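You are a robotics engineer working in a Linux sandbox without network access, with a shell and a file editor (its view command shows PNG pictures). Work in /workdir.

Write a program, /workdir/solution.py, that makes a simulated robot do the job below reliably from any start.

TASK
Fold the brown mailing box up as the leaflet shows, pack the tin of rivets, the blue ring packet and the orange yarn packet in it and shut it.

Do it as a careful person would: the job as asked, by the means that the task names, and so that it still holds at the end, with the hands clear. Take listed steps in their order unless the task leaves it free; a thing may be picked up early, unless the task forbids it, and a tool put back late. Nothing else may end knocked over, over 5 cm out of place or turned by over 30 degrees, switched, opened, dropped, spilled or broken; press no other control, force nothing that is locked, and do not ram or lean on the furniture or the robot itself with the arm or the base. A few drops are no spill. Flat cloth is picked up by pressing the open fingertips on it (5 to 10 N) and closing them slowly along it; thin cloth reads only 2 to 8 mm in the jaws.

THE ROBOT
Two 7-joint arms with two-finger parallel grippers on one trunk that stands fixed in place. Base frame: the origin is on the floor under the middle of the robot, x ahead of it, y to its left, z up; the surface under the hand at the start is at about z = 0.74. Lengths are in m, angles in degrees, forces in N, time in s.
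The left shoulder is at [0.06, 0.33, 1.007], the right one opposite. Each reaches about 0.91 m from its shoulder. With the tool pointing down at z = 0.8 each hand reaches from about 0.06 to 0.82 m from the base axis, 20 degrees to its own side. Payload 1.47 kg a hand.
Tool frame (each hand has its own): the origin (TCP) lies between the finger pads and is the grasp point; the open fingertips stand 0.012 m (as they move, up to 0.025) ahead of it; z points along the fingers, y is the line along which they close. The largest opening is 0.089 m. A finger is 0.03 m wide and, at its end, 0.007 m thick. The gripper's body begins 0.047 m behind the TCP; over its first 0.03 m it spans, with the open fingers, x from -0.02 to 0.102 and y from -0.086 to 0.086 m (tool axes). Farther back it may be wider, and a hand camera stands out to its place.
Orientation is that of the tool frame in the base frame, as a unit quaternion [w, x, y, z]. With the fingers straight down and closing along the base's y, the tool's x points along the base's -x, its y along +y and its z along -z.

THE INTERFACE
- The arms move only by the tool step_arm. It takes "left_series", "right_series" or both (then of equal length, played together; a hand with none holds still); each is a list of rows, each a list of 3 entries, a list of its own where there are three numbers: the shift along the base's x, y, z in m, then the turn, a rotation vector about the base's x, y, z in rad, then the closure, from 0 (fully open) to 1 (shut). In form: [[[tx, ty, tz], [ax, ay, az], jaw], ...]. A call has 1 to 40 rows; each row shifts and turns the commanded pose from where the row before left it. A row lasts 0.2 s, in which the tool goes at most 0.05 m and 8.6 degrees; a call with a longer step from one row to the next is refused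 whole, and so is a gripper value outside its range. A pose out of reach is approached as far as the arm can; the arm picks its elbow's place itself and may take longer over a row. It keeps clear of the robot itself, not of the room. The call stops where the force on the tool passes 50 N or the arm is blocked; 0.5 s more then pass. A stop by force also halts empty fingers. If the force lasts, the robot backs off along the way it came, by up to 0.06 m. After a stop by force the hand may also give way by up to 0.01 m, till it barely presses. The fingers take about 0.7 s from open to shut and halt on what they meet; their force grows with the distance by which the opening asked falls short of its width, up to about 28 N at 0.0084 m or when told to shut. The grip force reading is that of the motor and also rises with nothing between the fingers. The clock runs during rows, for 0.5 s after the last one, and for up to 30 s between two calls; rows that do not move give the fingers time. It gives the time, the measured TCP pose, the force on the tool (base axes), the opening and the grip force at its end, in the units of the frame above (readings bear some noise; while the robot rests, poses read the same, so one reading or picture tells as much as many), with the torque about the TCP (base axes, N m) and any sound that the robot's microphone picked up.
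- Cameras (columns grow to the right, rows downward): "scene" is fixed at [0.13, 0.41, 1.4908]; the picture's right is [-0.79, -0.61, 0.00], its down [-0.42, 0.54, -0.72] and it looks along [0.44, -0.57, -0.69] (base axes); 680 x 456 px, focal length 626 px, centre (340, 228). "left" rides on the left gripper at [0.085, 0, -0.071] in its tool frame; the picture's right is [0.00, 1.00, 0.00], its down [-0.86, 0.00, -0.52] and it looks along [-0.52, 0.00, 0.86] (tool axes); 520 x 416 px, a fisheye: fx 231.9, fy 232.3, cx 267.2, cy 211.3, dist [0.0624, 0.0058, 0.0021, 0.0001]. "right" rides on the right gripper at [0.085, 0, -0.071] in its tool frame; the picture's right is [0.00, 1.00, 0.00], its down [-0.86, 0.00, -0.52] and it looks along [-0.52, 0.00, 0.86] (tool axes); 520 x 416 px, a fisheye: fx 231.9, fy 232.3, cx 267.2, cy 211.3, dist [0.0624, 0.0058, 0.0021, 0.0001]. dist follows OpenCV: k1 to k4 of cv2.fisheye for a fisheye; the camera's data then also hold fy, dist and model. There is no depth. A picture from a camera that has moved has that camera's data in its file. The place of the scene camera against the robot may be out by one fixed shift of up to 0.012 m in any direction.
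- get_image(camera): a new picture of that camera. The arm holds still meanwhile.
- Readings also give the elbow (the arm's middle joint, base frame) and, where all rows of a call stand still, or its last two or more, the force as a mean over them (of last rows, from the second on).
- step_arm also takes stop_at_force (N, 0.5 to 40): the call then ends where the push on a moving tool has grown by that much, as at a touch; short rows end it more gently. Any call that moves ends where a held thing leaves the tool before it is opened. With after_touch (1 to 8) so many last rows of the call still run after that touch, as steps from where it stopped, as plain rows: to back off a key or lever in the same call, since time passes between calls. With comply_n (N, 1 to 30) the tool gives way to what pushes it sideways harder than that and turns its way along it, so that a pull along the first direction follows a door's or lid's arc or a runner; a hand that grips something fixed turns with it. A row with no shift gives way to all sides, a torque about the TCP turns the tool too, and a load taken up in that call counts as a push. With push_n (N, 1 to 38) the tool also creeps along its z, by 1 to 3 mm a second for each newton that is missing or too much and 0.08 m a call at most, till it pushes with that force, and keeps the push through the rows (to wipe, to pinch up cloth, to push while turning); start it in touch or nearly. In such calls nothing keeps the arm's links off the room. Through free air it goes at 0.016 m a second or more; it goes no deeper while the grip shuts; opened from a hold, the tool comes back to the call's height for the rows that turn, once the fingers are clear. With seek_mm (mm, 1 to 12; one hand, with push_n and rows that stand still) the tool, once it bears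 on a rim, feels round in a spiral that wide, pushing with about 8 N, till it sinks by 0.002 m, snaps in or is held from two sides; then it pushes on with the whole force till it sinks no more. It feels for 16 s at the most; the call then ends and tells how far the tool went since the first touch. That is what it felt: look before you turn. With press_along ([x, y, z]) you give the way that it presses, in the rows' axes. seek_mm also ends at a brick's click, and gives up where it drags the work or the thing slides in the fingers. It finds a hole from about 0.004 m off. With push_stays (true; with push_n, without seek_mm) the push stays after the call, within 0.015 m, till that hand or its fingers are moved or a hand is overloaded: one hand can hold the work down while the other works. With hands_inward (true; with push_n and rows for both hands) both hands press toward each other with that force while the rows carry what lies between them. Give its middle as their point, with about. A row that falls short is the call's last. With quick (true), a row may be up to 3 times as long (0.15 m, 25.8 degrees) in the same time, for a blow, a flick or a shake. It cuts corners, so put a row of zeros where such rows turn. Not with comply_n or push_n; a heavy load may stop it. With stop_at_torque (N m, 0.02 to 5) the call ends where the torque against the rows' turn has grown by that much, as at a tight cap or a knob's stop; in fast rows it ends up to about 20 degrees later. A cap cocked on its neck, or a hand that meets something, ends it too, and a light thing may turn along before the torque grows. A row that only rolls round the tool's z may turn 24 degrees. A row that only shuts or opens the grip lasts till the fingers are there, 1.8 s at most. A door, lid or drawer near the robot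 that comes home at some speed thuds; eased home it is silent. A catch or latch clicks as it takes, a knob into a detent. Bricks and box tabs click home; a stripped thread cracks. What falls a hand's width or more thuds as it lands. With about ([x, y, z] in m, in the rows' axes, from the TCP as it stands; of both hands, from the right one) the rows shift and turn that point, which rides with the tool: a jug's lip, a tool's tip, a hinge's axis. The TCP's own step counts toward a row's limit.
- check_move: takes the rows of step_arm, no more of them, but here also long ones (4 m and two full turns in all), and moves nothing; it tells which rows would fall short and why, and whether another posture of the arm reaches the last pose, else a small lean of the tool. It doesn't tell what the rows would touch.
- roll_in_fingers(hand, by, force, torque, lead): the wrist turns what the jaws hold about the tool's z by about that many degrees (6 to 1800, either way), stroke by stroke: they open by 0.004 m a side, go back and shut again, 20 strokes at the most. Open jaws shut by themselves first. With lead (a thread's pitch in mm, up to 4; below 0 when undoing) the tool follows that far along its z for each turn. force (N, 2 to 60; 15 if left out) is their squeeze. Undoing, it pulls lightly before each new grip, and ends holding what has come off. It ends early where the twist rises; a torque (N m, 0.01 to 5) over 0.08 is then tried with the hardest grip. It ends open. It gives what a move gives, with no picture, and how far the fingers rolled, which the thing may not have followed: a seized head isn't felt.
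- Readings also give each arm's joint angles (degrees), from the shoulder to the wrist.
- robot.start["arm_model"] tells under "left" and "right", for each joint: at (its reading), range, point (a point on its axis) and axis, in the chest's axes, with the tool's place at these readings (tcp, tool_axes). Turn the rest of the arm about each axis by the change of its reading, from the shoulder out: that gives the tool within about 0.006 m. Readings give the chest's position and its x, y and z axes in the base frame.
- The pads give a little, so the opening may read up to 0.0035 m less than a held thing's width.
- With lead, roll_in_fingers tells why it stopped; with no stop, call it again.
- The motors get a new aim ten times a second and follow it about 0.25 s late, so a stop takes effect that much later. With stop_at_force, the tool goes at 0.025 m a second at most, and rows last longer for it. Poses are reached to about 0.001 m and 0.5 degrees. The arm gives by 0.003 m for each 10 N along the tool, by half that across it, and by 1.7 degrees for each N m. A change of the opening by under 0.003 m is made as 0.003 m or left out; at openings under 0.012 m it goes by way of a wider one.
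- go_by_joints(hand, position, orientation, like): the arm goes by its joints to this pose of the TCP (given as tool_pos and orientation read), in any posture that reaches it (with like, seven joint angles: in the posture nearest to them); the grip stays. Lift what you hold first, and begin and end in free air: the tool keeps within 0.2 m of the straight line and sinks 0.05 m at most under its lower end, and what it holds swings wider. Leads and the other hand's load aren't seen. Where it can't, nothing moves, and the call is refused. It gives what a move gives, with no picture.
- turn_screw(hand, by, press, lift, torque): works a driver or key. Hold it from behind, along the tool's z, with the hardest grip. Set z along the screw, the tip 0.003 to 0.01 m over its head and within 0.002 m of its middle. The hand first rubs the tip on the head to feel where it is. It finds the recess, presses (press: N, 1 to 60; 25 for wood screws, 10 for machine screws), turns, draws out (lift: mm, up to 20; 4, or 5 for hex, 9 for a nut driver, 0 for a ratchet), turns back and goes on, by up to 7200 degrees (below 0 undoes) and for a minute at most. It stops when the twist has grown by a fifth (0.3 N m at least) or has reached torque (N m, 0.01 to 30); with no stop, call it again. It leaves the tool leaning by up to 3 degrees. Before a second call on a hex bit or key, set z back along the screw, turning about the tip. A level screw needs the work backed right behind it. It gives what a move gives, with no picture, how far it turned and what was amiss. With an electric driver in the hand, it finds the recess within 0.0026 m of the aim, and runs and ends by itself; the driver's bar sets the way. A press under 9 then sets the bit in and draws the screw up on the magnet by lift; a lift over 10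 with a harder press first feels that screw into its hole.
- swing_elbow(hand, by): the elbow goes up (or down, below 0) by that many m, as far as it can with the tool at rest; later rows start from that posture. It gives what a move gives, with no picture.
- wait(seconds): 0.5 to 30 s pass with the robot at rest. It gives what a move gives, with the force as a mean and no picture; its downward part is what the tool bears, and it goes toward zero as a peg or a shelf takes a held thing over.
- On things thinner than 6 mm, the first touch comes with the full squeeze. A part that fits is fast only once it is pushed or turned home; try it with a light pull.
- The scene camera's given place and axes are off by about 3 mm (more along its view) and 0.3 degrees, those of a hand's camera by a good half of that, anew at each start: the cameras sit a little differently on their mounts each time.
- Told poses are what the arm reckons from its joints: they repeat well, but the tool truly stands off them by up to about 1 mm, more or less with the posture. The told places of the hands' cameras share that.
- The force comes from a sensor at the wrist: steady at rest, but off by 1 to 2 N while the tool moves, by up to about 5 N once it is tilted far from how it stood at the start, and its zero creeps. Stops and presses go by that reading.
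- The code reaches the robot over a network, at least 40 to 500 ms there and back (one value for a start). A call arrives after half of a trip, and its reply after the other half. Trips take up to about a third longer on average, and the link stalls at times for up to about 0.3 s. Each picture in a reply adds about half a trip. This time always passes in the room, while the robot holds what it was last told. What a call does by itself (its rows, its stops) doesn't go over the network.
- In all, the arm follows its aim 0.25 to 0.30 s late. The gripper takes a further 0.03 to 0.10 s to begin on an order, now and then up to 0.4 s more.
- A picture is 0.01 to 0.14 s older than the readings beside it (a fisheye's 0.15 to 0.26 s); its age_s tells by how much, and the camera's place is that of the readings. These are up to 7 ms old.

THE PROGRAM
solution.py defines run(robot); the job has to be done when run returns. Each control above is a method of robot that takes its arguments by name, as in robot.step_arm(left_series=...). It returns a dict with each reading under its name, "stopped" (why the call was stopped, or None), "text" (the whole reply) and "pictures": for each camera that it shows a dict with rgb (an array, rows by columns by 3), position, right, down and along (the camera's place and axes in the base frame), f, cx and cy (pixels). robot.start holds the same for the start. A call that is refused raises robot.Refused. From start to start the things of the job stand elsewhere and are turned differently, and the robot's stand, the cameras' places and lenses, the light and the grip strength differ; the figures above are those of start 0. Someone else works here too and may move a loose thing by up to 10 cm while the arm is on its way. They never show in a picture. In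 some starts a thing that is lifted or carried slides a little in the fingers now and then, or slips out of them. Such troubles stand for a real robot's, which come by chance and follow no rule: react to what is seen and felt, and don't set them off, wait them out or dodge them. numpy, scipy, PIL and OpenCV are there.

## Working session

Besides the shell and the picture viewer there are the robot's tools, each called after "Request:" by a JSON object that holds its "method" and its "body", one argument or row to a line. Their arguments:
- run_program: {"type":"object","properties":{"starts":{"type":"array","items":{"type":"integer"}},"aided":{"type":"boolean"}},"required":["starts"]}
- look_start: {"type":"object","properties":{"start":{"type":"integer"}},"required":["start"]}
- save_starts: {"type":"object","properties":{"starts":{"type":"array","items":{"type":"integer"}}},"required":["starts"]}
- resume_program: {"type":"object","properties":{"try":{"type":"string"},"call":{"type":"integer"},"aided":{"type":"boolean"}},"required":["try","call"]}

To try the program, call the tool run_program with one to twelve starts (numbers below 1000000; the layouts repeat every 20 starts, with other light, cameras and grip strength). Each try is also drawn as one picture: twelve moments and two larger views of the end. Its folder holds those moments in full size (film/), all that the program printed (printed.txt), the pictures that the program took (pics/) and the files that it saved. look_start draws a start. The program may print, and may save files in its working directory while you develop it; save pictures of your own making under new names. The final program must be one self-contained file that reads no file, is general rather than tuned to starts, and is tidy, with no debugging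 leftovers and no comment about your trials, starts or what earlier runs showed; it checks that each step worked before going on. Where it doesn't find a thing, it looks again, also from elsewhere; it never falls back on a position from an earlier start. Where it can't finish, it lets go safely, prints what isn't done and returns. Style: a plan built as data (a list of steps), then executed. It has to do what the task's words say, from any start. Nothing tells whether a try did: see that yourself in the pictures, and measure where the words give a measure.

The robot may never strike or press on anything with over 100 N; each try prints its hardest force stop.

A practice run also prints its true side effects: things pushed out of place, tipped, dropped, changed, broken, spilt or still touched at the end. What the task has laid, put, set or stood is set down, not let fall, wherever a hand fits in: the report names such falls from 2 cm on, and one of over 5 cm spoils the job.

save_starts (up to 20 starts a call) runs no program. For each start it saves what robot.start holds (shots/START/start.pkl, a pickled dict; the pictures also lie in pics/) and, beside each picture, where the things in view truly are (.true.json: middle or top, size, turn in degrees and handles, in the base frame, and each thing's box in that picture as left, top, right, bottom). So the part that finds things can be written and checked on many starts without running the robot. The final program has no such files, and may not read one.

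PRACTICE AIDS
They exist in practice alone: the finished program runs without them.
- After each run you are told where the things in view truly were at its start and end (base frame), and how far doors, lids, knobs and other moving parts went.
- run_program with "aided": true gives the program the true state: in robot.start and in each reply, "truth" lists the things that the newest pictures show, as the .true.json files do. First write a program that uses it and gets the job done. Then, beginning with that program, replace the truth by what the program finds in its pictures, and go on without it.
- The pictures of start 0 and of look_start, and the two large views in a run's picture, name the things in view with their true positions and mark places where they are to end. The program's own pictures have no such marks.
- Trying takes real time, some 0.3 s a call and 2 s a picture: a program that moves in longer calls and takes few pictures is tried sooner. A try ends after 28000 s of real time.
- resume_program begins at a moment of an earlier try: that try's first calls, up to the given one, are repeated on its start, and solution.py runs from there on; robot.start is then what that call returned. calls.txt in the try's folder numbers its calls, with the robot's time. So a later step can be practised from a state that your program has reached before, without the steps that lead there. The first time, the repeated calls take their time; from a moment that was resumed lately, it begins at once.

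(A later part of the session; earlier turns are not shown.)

```bash
cd /workdir && ls && cat build.sh && wc -l src/*.py
```

```text
build.sh
dev.py
dry.py
e1.py
e_skills_g.bak
ed.py
geo.py
last.sh
lib.py
lk.py
logs.sh
mk.sh
pics
runs
shots
show.py
sol_062.py
solution.py
src
src_060
src_062
st1.py
st2.py
st3.py
st4.py
start0
sum.sh
survey.py
t1.py
t10.py
t11.py
t12.py
t13.py
t14.py
t15.py
t16.py
t17.py
t18.py
t19.sh
t2.py
t20.py
t21.py
t22.py
t23.py
t3.py
t4.py
t5.py
t6.py
t7.py
t8.py
t9.py
t9.sh
t9b.sh
tools_m.py
tr.sh
v
vt.py
#!/bin/sh
# build.sh            -> final;  build.sh 'RESUME=None;LAST=99;TRACE=();TRIES=3' -> dev
cd /workdir; cat src/a_*.py src/b_*.py src/c_*.py src/d_*.py src/e_*.py src/f_*.py > solution.py
if [ -n "$1" ]; then cat src/dev.py >> solution.py; echo "RESUME=None;LAST=99;TRACE=()" >> solution.py; echo "$1" >> solution.py; fi
python -c "exec(open('solution.py').read())"
  186 src/a_geometry.py
  248 src/b_vision.py
  177 src/c_hands.py
   70 src/d_job.py
  118 src/dev.py
  449 src/e_skills.py
   72 src/f_plan.py
 1320 total
```

```bash
cd /workdir && cat src/e_skills.py
```

```text
# ---------------------------------------------------------------- working the card

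SOFT, FIRM = vec(0.7, 0.7, 0.5), vec(0.35, 0.35, 0.3)
HOLD, PUSH = 26, 15
HOLDING = {"left": pointing_down(FRONT, 22, FRONT), "right": pointing_down(BACK, 22, BACK)}


def spoke(way, angle):
    """The unit vector along a panel that lay this way and is folded up by this angle."""
    return level(way) * np.cos(np.radians(angle)) + UP * np.sin(np.radians(angle))


def survey(job):
    """Bring the arms into a good posture, and find the blank and the table's edge."""
    hands = job.hands
    for hand, spot in zip(HANDS, VIEWPOINTS[0]):
        hands.go(hand, hands.aim[hand]._replace(place=vec(400, 1.2 * spot[1], 350), gap=0.0))
    for hand in HANDS:
        hands.jump(hand, hands.aim[hand]._replace(axes=pointing_down(0)))
    job.find(())
    job.edge = table_edge(job.shots, job.box["x"] - 60)


def calibrate(job):
    """Learn how the cameras sit on the hands, by seeing the flat blank from several sides."""
    box, views = job.box, []
    for camera in (FRONT, FAR, BACK):
        job.look_over_box(camera)
        views.append(job.shots)
        if not job.settle(box, ()) or np.linalg.norm(job.box.origin - box.origin) > 15:
            raise Setback("the blank has moved")
    for hand, error in mounting_errors(job.box, dict(zip(HANDS, zip(*views)))).items():
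        job.hands.mounting[hand] += error
    job.look()


def touch_card(hands, hand, pose):
    """Lower the shut fingertips toward a pose on the table till they touch the card that lies there."""
    hands.go(hand, moved(pose, 60 * UP), still=2)
    hands.tare(hand)
    if not hands.go(hand, moved(pose, -6 * UP), touch=3) or hands.pose(hand).place[2] > pose.place[2] + 18:
        raise Setback("the card is not where it was seen")


def hold(hands, hand, pose, force):
    """Hold the box down, building the force up bit by bit so that it doesn't slide."""
    touch_card(hands, hand, pose)
    for share in (0.45, 0.8, 1, 1, 1):
        hands.go(hand, hands.bearing(hand, share * force * UP, FIRM), step=3)


def things_beside(job, margin):
    """Points that the box has to stay to the right of."""
    items = filter(None, (sight(item, job.shots, job.middle, 420) for item in ITEMS))
    return np.vstack([clutter(job.box, job.shots, job.edge) - (0, margin), *(seen.place[:2] - (0, 75) for seen in items)])


def roomy_place(job, things, inset, y):
    """The box set square so far in from the table's edge, at this y or as far left as the things allow."""
    goal = job.box.but({"x": max(job.edge + inset, 420), "y": 0, "yaw": 180})
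    for slab in goal.slabs():
        abreast = things[(things[:, 0] > slab[:, 0].min() - 30) & (things[:, 0] < slab[:, 0].max() + 30)]
        y = min([y, *(abreast[:, 1] - slab[:, 1].max())])
    return goal.but({"y": y})


def drag(job, goal):
    """Drag the box toward a place with one hand pressed on the floor and one on the lid, if both reach."""
    hands, box = job.hands, job.box
    spots = {"left": vec(0, -15, 0), "right": vec(0, 193, 0)}
    shift, twist = goal.origin - box.origin, wrap(goal["yaw"] - box["yaw"])
    if hands.arms["left"].span(box.world(spots["left"]))[0] > 800:
        spots, twist = {"right": vec(0, 15, 0)}, 0
    lengths = {hand: np.linalg.norm(box.moved(shift, twist).world(spot) - box.world(spot)) for hand, spot in spots.items()}
    longest = max(1, *lengths.values())
    stages = [box.moved(part * shift, part * twist) for part in np.linspace(0, min(1, 150 / longest), 5)]
    ways = {}
    for hand, spot in spots.items():
        # The fingertips slide ahead of the card by nearly a third of its way.
        slip = 0.3 * (stages[-1].world(spot) - box.world(spot)) @ stages[2].axes
        axes = stages[2].axes.T @ hands.arms[hand].reaching([stage.world(spot) for stage in stages])
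        ways[hand] = [stage.tip(spot + part * slip, axes) for stage, part in zip(stages, np.linspace(-0.5, 0.5, 5))]
    hands.above(**{hand: way[0] for hand, way in ways.items()})
    for hand, way in ways.items():
        touch_card(hands, hand, way[0])
    # The hand with the shorter way presses less, so that the box can turn under it.
    pressed = {hand: hands.aim[hand].place - (0.5 + 2 * lengths[hand] / longest) * UP - way[0].place
               for hand, way in ways.items()}
    job.box = stages[-1]
    hands.move(step=5, swing=2, **{hand: [moved(pose, pressed[hand]) for pose in way] for hand, way in ways.items()})


def slide(job, goal):
    """Drag the box till it is at a place; it goes left last, past what lies there."""
    for drags in range(10):
        across, along, _ = np.abs(goal.origin - job.box.origin)
        twist = abs(wrap(goal["yaw"] - job.box["yaw"]))
        if max(across, along, 3 * twist) < max(10, 3 * drags):
            return
        waypoint = goal.but({"y": min(max(job.box["y"], -270), goal["y"])})
        with suppress(Setback):
            drag(job, goal if across < 40 and twist < 12 else waypoint)
        job.look()
    raise Setback("the box would not slide to its place")


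def bring_near(job, spot, reach, insets, margin, y, always=False):
    """Slide the box so that a spot of it is in reach of the left shoulder, no nearer the table's edge than need be."""
    def in_reach(box):
        return job.hands.arms["left"].span(box.world((*spot, 0)))[0] < reach

    if always or not in_reach(job.box):
        things = things_beside(job, margin)
        goals = [roomy_place(job, things, inset, y) for inset in insets]
        slide(job, next(filter(in_reach, goals), goals[-1]))


def lift_edge(job, hand, camera, hinge, way, length, angles):
    """Raise a flat panel a little by the friction of a finger's pad on its edge, while the other hand holds."""
    hands, holder, heading = job.hands, OTHER[hand], way + job.box["yaw"]

    def at(reach, height):
        return job.box.pad(hinge + level(way) * reach + UP * height, pointing_down(camera, 7, way), 62, way)

    hands.go(hand, at(length + 7, 60))
    hands.ease(hand, at(length + 7, 8))
    hands.go(hand, at(length + 7, -1), at(length - 6, -1), step=7)
    hands.go(holder, hands.bearing(holder, HOLD * UP - 0.6 * PUSH * level(heading), FIRM), step=3)
    for angle in angles:
        height = hands.pose(hand).place[2] - at(0, 0.8).place[2]
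        step = length * (spoke(heading, angle) - spoke(heading, np.degrees(np.arcsin(np.clip(height / length, 0, 1)))))
        force = spoke(heading, angle) * PUSH - spoke(heading, angle + 90) * min(220, 15 * angle) / length
        counter = HOLD * UP - 0.75 * (force - force[2] * UP)
        hands.move(step=4, **{hand: [hands.bearing(hand, force, SOFT, step)],
                              holder: [hands.bearing(holder, counter, FIRM)]})
        if hands.force(hand) @ spoke(heading, angle) < 0.35 * PUSH:
            raise Setback("the panel's edge slipped off the finger")
    hands.move(step=6, **{hand: [at(length + 8, 8 + height / 2)], holder: [hands.bearing(holder, 20 * UP, FIRM)]})


def push_over(job, hand, camera, hinge, way, length, over, pause, gap):
    """Get a fingertip under a panel that is a little raised, and bend it well past where it is to stay."""
    hands, box = job.hands, job.box

    def at(reach, height, lean=17):
        return box.pad(hinge + level(way) * reach + UP * height, pointing_down(camera, lean, way), gap, way)

    def behind(angle):
        point = spoke(0, angle) * (length - 10) + spoke(0, angle - 90) * CARD / 2
        return at(point[0], point[2] + CARD / 2, np.interp(angle, (50, 110), (17, 12)))

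    if hands.aim[hand].place[2] > 100:
        hands.go(hand, at(length + 8, 60))
        hands.ease(hand, at(length + 8, 5))
    hands.go(hand, at(length + 8, 5), at(length - 10, 5), step=10)
    hands.go(hand, *map(behind, np.linspace(15, over, 9)), step=7)
    hands.wait(pause)
    hands.go(hand, *map(behind, np.linspace(over, 45, 5)), step=12)
    hands.go(hand, at(length + 8, 110))


def fold_up(job, panel, spot, lean, camera, lift_at, push_at, over, pause, gap=62):
    """Fold up a panel of the floor or the lid with the right hand, while the left holds at a spot."""
    _, way, offset, outline = PANELS[panel]
    length = max(np.array(outline) @ level(way)[:2]) - offset
    hinge = [level(way) * offset + np.abs(level(way + 90)) * along for along in (lift_at, push_at)]
    hands, holding = job.hands, job.box.tip((*spot, 0), pointing_down(FRONT, lean, FRONT))
    beside = job.box.pad(hinge[0] + level(way) * (length + 8), pointing_down(camera, 7, way), 62, way)
    hands.above(left=holding, right=beside)
    hold(hands, "left", holding, HOLD)
    if job.box[panel] < 13:
        lift_edge(job, "right", camera, hinge[0], way, length, (1, 6, 13, 22, 32, 42))
    push_over(job, "right", camera, hinge[1], way, length, over, pause, gap)


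def fold_ears(job, end, over, pause):
    """Bend in the two ears at the front or the back end, while the other hand holds the floor."""
    hands, box = job.hands, job.box
    hand, spot, name = ("left", (0, 25), "front") if end == FRONT else ("right", (0, -18), "back")
    lean = np.clip((hands.arms[hand].span(box.world(110 * level(end)))[0] - 560) / 4, 0, 28)
    holder, axes = OTHER[hand], pointing_down(end, lean, end)
    finger = np.array([(x, y, z) for z, width, depth in ((0, 16, 6), (-7, 9, 12), (-22, 9, 12), (-22, 16, 6))
                       for x in (-width, width) for y in (-depth, depth)]) @ axes.T

    def behind(side, angle, height=18):
        """The pose at which the fingers just touch the ear of this side, bent by this angle."""
        way = PANELS[side][1]
        up, inward = spoke(way, box[side]), spoke(way, box[side] + 90)
        along, ahead = (turn(np.cross(level(end), inward), angle) @ v for v in (level(end), inward))
        point = level(way) * 76.5 + level(end) * 73.5 + UP * CARD / 2 + 20 * up + 36 * along
        point -= ahead * ((finger @ ahead).max() + CARD / 2)
        return box.tip((*point[:2], max(point[2], height + lean / 6)), axes)

    hands.above(**{hand: behind("far side", -14), holder: box.tip((*spot, 0), HOLDING[holder])})
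    hold(hands, holder, box.tip((*spot, 0), HOLDING[holder]), 20)
    for side in ("far side", "near side"):
        hands.go(hand, behind(side, -14, 80), behind(side, -14, 58))
        hands.ease(hand, behind(side, -14))
        hands.go(hand, *(behind(side, angle) for angle in np.linspace(0, over, 12)), step=12, still=1)
        hands.wait(pause)
        hands.go(hand, *(behind(side, angle) for angle in np.linspace(over, 62, 5)), behind(side, 62, 80), step=20)


def raise_front(job):
    """Swing the whole front up by its far edge, which creases the front wall and the wall top."""
    hands, box = job.hands, job.box

    def at(y, z, lean=10):
        return box.pad((0, y, z), pointing_down(FAR, lean, FRONT), 62, FRONT)

    hands.above(left=at(-178, 0), right=box.tip((0, 25, 0), HOLDING["right"]))
    hold(hands, "right", box.tip((0, 25, 0), HOLDING["right"]), HOLD)
    if 2 * box["front wall"] + box["wall top"] < 13:
        lift_edge(job, "left", FAR, vec(0, -124.5, 0), FRONT, 46.5, (1, 6, 13, 22, 32, 42, 52))
    else:
        hands.go("left", at(-180, 60, 20))
    hands.go("left", at(-180, 5, 20), at(-158, 5, 25), at(-150, 18, 30), step=10)
    hands.go("left", at(-141, 42, 28), at(-121, 64, 18), at(-89.5, 75), at(-70, 76), at(-56, 74), step=7)
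    hands.wait(4)
    hands.go("left", at(-90, 82), at(-120, 78), at(-165, 70), at(-165, 120), step=15)


def roll_wall(job):
    """Roll the front over the ears, pinch it till the tabs are at their slots, and press them home."""
    hands, box = job.hands, job.box

    def hook(y, z):
        return box.tip((0, y, z), pointing_down(FRONT, 12, FRONT))

    def claw(y, z, lean, gap):
        return box.pad((-42, y, z), pointing_down(FAR, lean, FRONT), gap, FRONT)

    def on_ears(z):
        return box.tip((0, 75, z), pointing_down(BACK), WIDEST)

    def on_top(y, z):
        return box.tip((57, y, z), pointing_down(BACK, 25, 80))

    def pinch(*gaps):
        for gap in gaps:
            hands.go("left", hands.aim["left"]._replace(gap=gap), still=4)

    # Pressing on the back ears keeps both sides upright.
    hands.above(left=hook(-165, 0), right=on_ears(0))
    hands.move(left=[hook(-165, 110)], right=[on_ears(70)])
    hands.ease("right", on_ears(58))
    hands.go("right", on_ears(46), on_ears(26), step=3, still=2)
    if hands.force("right")[2] < 4:
        raise Setback("the back ears are not under the fingers")
    for _ in range(3):
        hands.go("right", hands.bearing("right", 19 * UP, FIRM * UP), step=3)

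    hands.go("left", hook(-165, 50))
    hands.go("left", hook(-138, 58), hook(-110, 68), hook(-80, 66), hook(-58, 57), hook(-42, 47), hook(-25, 43),
             hook(-21, 36), hook(-25, 28), hook(-32, 20), hook(-39, 15), step=6, still=1)
    job.box = box.but({"wall top": 38, "inner wall": 58})
    hands.wait(4)
    hands.go("left", hook(-28, 26), hook(-22, 40), hook(-30, 58), hook(-55, 76), hook(-75, 90), hook(-110, 110), step=10)
    hands.go("left", claw(-122, 95, 25, 86), claw(-122, 34, 25, 86))
    for stage in ((-100, 37, 25, 78), (-80, 38, 25, 62), (-79.5, 34, 20, 50), (-79.5, 24, 15, 46),
                  (-79.5, 16, 10, 37), (-79.5, 11, 5, 26), (-79, 9, 0, 18), (-78.5, 9, 0, 10)):
        hands.go("left", claw(*stage), step=6, swing=3, still=2)
    hands.heard = ""
    pinch(0.0)
    if not 6 < hands.pose("left").gap < 12:
        raise Setback("the inner wall did not come up to the slots")

    # The tabs sink only once the sides are free and the pinch is slack.
    hands.go("right", on_ears(100), on_top(-20, 104), step=25)
    pinch(10.5)
    hold(hands, "right", on_top(-68, 44), 18)
    pinch(0.0, 10.5)
    for force in (26, 30, 30, 30):
        hands.go("right", hands.bearing("right", force * UP, FIRM), step=3)
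    pinch(80.0)
    hands.go("right", on_top(-45, 100), step=20)
    if "click" not in hands.heard:
        raise Setback("the tabs did not click into their slots")


def crease_back_wall(job):
    """Hold the lid flat and tip the tray up on end, which creases the back wall."""
    hands, box = job.hands, job.box

    def at(y, tilt):
        return box.heel(tipped((0, y, 22), tilt), pointing_down(FRONT, np.interp(tilt, (40, 92), (20, 5)), FRONT))

    hands.above(left=at(-88, 0), right=box.tip((0, 150, 0), HOLDING["right"]))
    hold(hands, "right", box.tip((0, 150, 0), HOLDING["right"]), 22)
    hands.go("left", raised(at(-88, 0), 90))
    hands.ease("left", at(-88, 0))
    hands.go("left", at(-68, 0), step=10, still=1)
    hands.go("left", *(at(-68 - tilt / 45, tilt) for tilt in (10, 25, 40, 55, 70, 82, 92)), step=10)
    hands.wait(8)
    hands.go("left", *(at(-70, tilt) for tilt in (80, 65, 50, 40)), at(-110, 40), step=20)


def lower_tray(job):
    """Press the tipped tray down, so that the lid rises instead."""
    hands, box = job.hands, job.box

    def at(z, tilt):
        return box.tip(tipped((0, -73, z), tilt), pointing_down(FRONT, 10, FRONT))

    hands.above(left=at(75, box["tilt"]), right=box.tip((0, 260, 0), pointing_down(FAR)))
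    hands.go("left", at(75, box["tilt"]), *(at(47, tilt) for tilt in np.linspace(box["tilt"], 0, 5)), step=15, still=1)


def on_lid(angle, along):
    """A point on the lid's outer face; the back wall and then the lid take the angle between them."""
    wall = min(angle, 90)
    return vec(0, 76.5, CARD / 2) + 45.5 * spoke(BACK, wall) + along * spoke(BACK, angle) + spoke(BACK, angle - 90) * CARD / 2


def shut_lid(job):
    """Swing the lid over with the right hand, while the left tucks its flap in behind the front wall."""
    hands, box = job.hands, job.box
    start = min(box["back wall"], 55)

    def pushing(angle, along, lean):
        axes = pointing_down(BACK, lean, BACK)
        if angle < 90 - lean:
            return box.heel(on_lid(angle, 142) + axes[:, 2] * (142 - along), axes)
        return box.heel(on_lid(angle, along), axes)

    def front(y, z):
        return box.heel((0, y, z), pointing_down(FRONT, 25, FRONT))

    def tucking(angle, bend, along):
        hinge = on_lid(angle, 142) + spoke(BACK, angle + 90) * CARD / 2
        return front(*(hinge + along * spoke(BACK, angle + bend) + spoke(BACK, angle + bend - 90) * CARD / 2)[1:])

    behind = moved(pushing(start, 124, 20), box.axes @ vec(0, 30, 0))
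    hands.above(left=front(-88, 0), right=behind)
    hands.go("left", front(-88, 60))
    hands.ease("left", front(-88, 25))
    hands.go("left", front(-78, 25))
    hands.ease("right", behind)
    stages = [(angle, 124, 20) for angle in np.linspace(start, 90, 5)]
    stages += [(105, 105, 20), (120, 85, 20), (130, 70, 20), (140, 58, 20), (150, 48, 15), (158, 45, 10)]
    hands.go("right", *(pushing(*stage) for stage in stages), step=12, still=1)
    hands.go("left", front(-100, 30), front(-105, 72), tucking(158, 55, 26), tucking(158, 80, 25),
             tucking(158, 104, 24), step=12, still=1)
    for angle, tuck in ((163, tucking(163, 104, 22)), (168, tucking(168, 104, 22)), (172, front(-63.5, 55)),
                        (176, front(-66, 55))):
        hands.move(left=[tuck], right=[pushing(angle, 45, 5)], step=5, still=1)
    hands.go("left", front(-90, 65), front(-100, 100), front(-190, 110))
    hands.go("right", pushing(180, 45, 0), pushing(184, 45, 0), step=3, still=2)
    hands.go("right", pushing(168, 60, 0), pushing(174, 125, 0), step=15)
    hands.go("right", pushing(181, 125, 0), step=3, still=4)


# ---------------------------------------------------------------- packing

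GRIP_HEIGHT, CARRY_HEIGHT, OVER_WALL = 8, 32, 61


def grip_on(job, item, seen, height):
    """The open hand's pose over an item: its fingers clear of the box's walls, its camera to the left of the leaflet."""
    liked = min(65, job.hands.arms["left"].span(seen.place)[1] + 105)

    def pose(quarters):
        closed = Box().tip(seen.place + height * UP, pointing_down(seen.yaw + 90 * quarters), min(item.size))
        return closed._replace(gap=max(item.size) + 22.0)

    def cost(quarters):
        place, axes, gap = pose(quarters)
        corners = job.box.local(place + np.array([(x, y * (gap / 2 + 5), 0) for x in (-16, 0, 16) for y in (-1, 1)]) @ axes.T)
        room = np.abs(np.abs(corners[:, :2]).max(1) - 74).min()
        return abs(wrap(seen.yaw + 90 * quarters - liked)) + 20 * max(0, 13 - room)

    return pose(min(range(4), key=cost))


def check_grip(hands, item):
    if not min(item.size) - 7 < hands.pose("left").gap < max(item.size) + 3:
        raise Setback(f"the {item.name} is not between the fingers")


def pick_up(job, item, seen):
    """Come down on an item, looking again on the way, and grip it."""
    hands, height = job.hands, 130
    hands.above(left=grip_on(job, item, seen, height), right=job.box.tip((0, 250, 0), pointing_down(FAR)))
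    for _ in range(6):
        hands.go("left", grip_on(job, item, seen, height), still=2)
        before, seen = seen, sight(item, [hands.shot("left")], seen.place, 140) or seen
        shift = np.linalg.norm(seen.place - before.place)
        if height < 130 and shift < 8:
            break
        height = 62 if shift < 30 else 130
    hands.go("left", grip_on(job, item, seen, height), still=1)
    hands.ease("left", grip_on(job, item, seen, GRIP_HEIGHT))
    hands.go("left", hands.aim["left"]._replace(gap=0.0), still=4)
    check_grip(hands, item)
    job.picked_at = hands.aim["left"]


def set_down(job, pose):
    """Lower what the left hand holds till it rests, let go and rise."""
    hands, job.picked_at = job.hands, None
    hands.tare("left")
    hands.go("left", moved(pose, -5 * UP), touch=3)
    hands.go("left", hands.aim["left"]._replace(gap=hands.pose("left").gap + 11), still=3)
    hands.go("left", moved(hands.aim["left"], 90 * UP), step=20)


def lies_inside(box, item, seen):
    """Whether an item lies in the box, clear of where the wings and the flap come down."""
    x, y, _ = box.local(seen.place)
    return abs(x) < 70 - min(item.size) / 2 and min(item.size) / 2 - 62 < y < 60


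def pack(job, item, spot, camera):
    """Carry an item low over the table and the front wall, and set it down at its spot in the box."""
    hands, box = job.hands, job.box
    seen = job.seek(item)
    if not lies_inside(box, item, seen):
        pick_up(job, item, seen)
        width = hands.pose("left").gap

        def at(y, height):
            return box.tip((spot[0], y, height), pointing_down(camera), width)._replace(gap=0.0)

        if box.local(job.picked_at.place)[1] < -125:
            ways = [[moved(job.picked_at, (CARRY_HEIGHT - GRIP_HEIGHT) * UP), at(-135, CARRY_HEIGHT)], [at(-122, OVER_WALL)]]
        else:
            ways = [[moved(job.picked_at, (OVER_WALL - GRIP_HEIGHT) * UP)], []]
        ways[1] += [at(min(spot[1], -20), OVER_WALL), at(spot[1], CARRY_HEIGHT + 6)]
        for way in ways:
            hands.go("left", *way, step=20, still=2)
            check_grip(hands, item)
        set_down(job, at(spot[1], CARD + GRIP_HEIGHT - BOARD))
        job.look()
    if not lies_inside(job.box, item, job.seek(item)):
        raise Setback(f"the {item.name} does not lie in the box")


def let_go(job):
    """Put a held item back where it was taken from, and free the hands of anything else."""
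    hands = job.hands
    if job.picked_at and hands.grips("left"):
        hands.go("left", raised(hands.aim["left"], 90), raised(job.picked_at, 90), still=1)
        set_down(job, job.picked_at)
    job.picked_at = None
    for hand in filter(hands.grips, HANDS):
        hands.go(hand, hands.aim[hand]._replace(gap=80.0), still=4)
    hands.above()
```

```bash
cd /workdir && cat src/f_plan.py
```

```text
# ---------------------------------------------------------------- the plan

# result gives for each crease the angle it should spring back to, and the least and the most that will do.
Step = namedtuple("Step", "name action settings result")
TRIES = 5

SIDE_FOLD = dict(spot=(0, -18), lean=22, camera=BACK, lift_at=12, push_at=35, over=133, pause=8)
WING_FOLD = dict(lean=17, camera=BACK, lift_at=205, push_at=226, over=165, pause=8)
FLAP_FOLD = dict(spot=(24, 175), lean=17, camera=FAR, lift_at=-35, push_at=-35, over=120, pause=2, gap=34)
SQUARE = (90, 90, 90)

PLAN = [
    Step("find the blank", survey, {}, {}),
    Step("bring the blank within reach", bring_near,
         dict(spot=(0, -18), reach=755, insets=(135, 85), margin=35, y=-130, always=True), {}),
    Step("calibrate the cameras", calibrate, {}, {}),
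    Step("fold up the near side", fold_up, dict(panel="near side", **SIDE_FOLD), {"near side": (75, 62, 100)}),
    Step("fold up the far side", fold_up, dict(panel="far side", **SIDE_FOLD), {"far side": (75, 62, 100)}),
    Step("fold in the back ears", fold_ears, dict(end=BACK, over=155, pause=6),
         {"near back ear": (88, 50, 130), "far back ear": (88, 50, 130)}),
    Step("fold in the front ears", fold_ears, dict(end=FRONT, over=138, pause=4),
         {"near front ear": (79, 50, 130), "far front ear": (79, 50, 130)}),
    Step("fold up the front wall", raise_front, {}, {"front wall": (50, 25, 75), "wall top": (10, -20, 70)}),
    Step("bring the front within reach", bring_near, dict(spot=(-45, -73), reach=685, insets=(120, 70), margin=18, y=-130), {}),
    Step("roll the front over and lock its tabs", roll_wall, {},
         {"front wall": (90, 75, 125), "wall top": SQUARE, "inner wall": SQUARE, "near side": SQUARE,
          "far side": SQUARE, "near front ear": SQUARE, "far front ear": SQUARE}),
    Step("bring the lid within reach", bring_near, dict(spot=(0, 168), reach=745, insets=(120, 70), margin=18, y=-90), {}),
    Step("crease the back wall", crease_back_wall, {}, {"tilt": (40, 25, 60)}),
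    Step("fold up the near wing", fold_up, dict(panel="near wing", spot=(-8, 168), **WING_FOLD), {"near wing": (95, 80, 125)}),
    Step("fold up the far wing", fold_up, dict(panel="far wing", spot=(8, 168), **WING_FOLD), {"far wing": (95, 80, 125)}),
    Step("fold up the lid's flap", fold_up, dict(panel="flap", **FLAP_FOLD), {"flap": (65, 45, 100)}),
    Step("set the tray down", lower_tray, {}, {"tilt": (0, -6, 6), "back wall": (41, 25, 70)}),
    Step("pack the tin of rivets", pack, dict(item=TIN, spot=(-33, 24), camera=FAR), {}),
    Step("pack the blue ring packet", pack, dict(item=BLUE, spot=(33, 22), camera=FAR), {}),
    Step("pack the orange yarn packet", pack, dict(item=ORANGE, spot=(-8, -31), camera=FRONT), {}),
    Step("shut the lid", shut_lid, {}, {"back wall": (90, 75, 105), "lid": (90, 72, 115), "flap": SQUARE}),
]


def carry_out(job, step):
    """Do a step and check what came of it, a few times if need be. Tells whether it is done."""
    measured = [name for name, (_, least, most) in step.result.items() if least < most]
    for attempt in range(TRIES):
        try:
            if attempt:
                let_go(job)
                job.look(measured)
            step.action(job, **step.settings)
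            job.box = job.box.but({name: angles[0] for name, angles in step.result.items()})
            if measured:
                job.look(measured)
            for name in measured:
                if not step.result[name][1] <= job.box[name] <= step.result[name][2]:
                    raise Setback(f"the {name} stands at {job.box[name]:.0f} degrees")
            return True
        except (Setback, job.hands.robot.Refused) as trouble:
            print(f"Could not {step.name}: {trouble}")
    return False


def run(robot):
    job = Job(robot)
    for number, step in enumerate(PLAN):
        if not carry_out(job, step):
            print("Not done:", "; ".join(rest.name for rest in PLAN[number:]))
            with suppress(Setback, robot.Refused):
                let_go(job)
            return
    print("The box is folded, packed and shut.")
```

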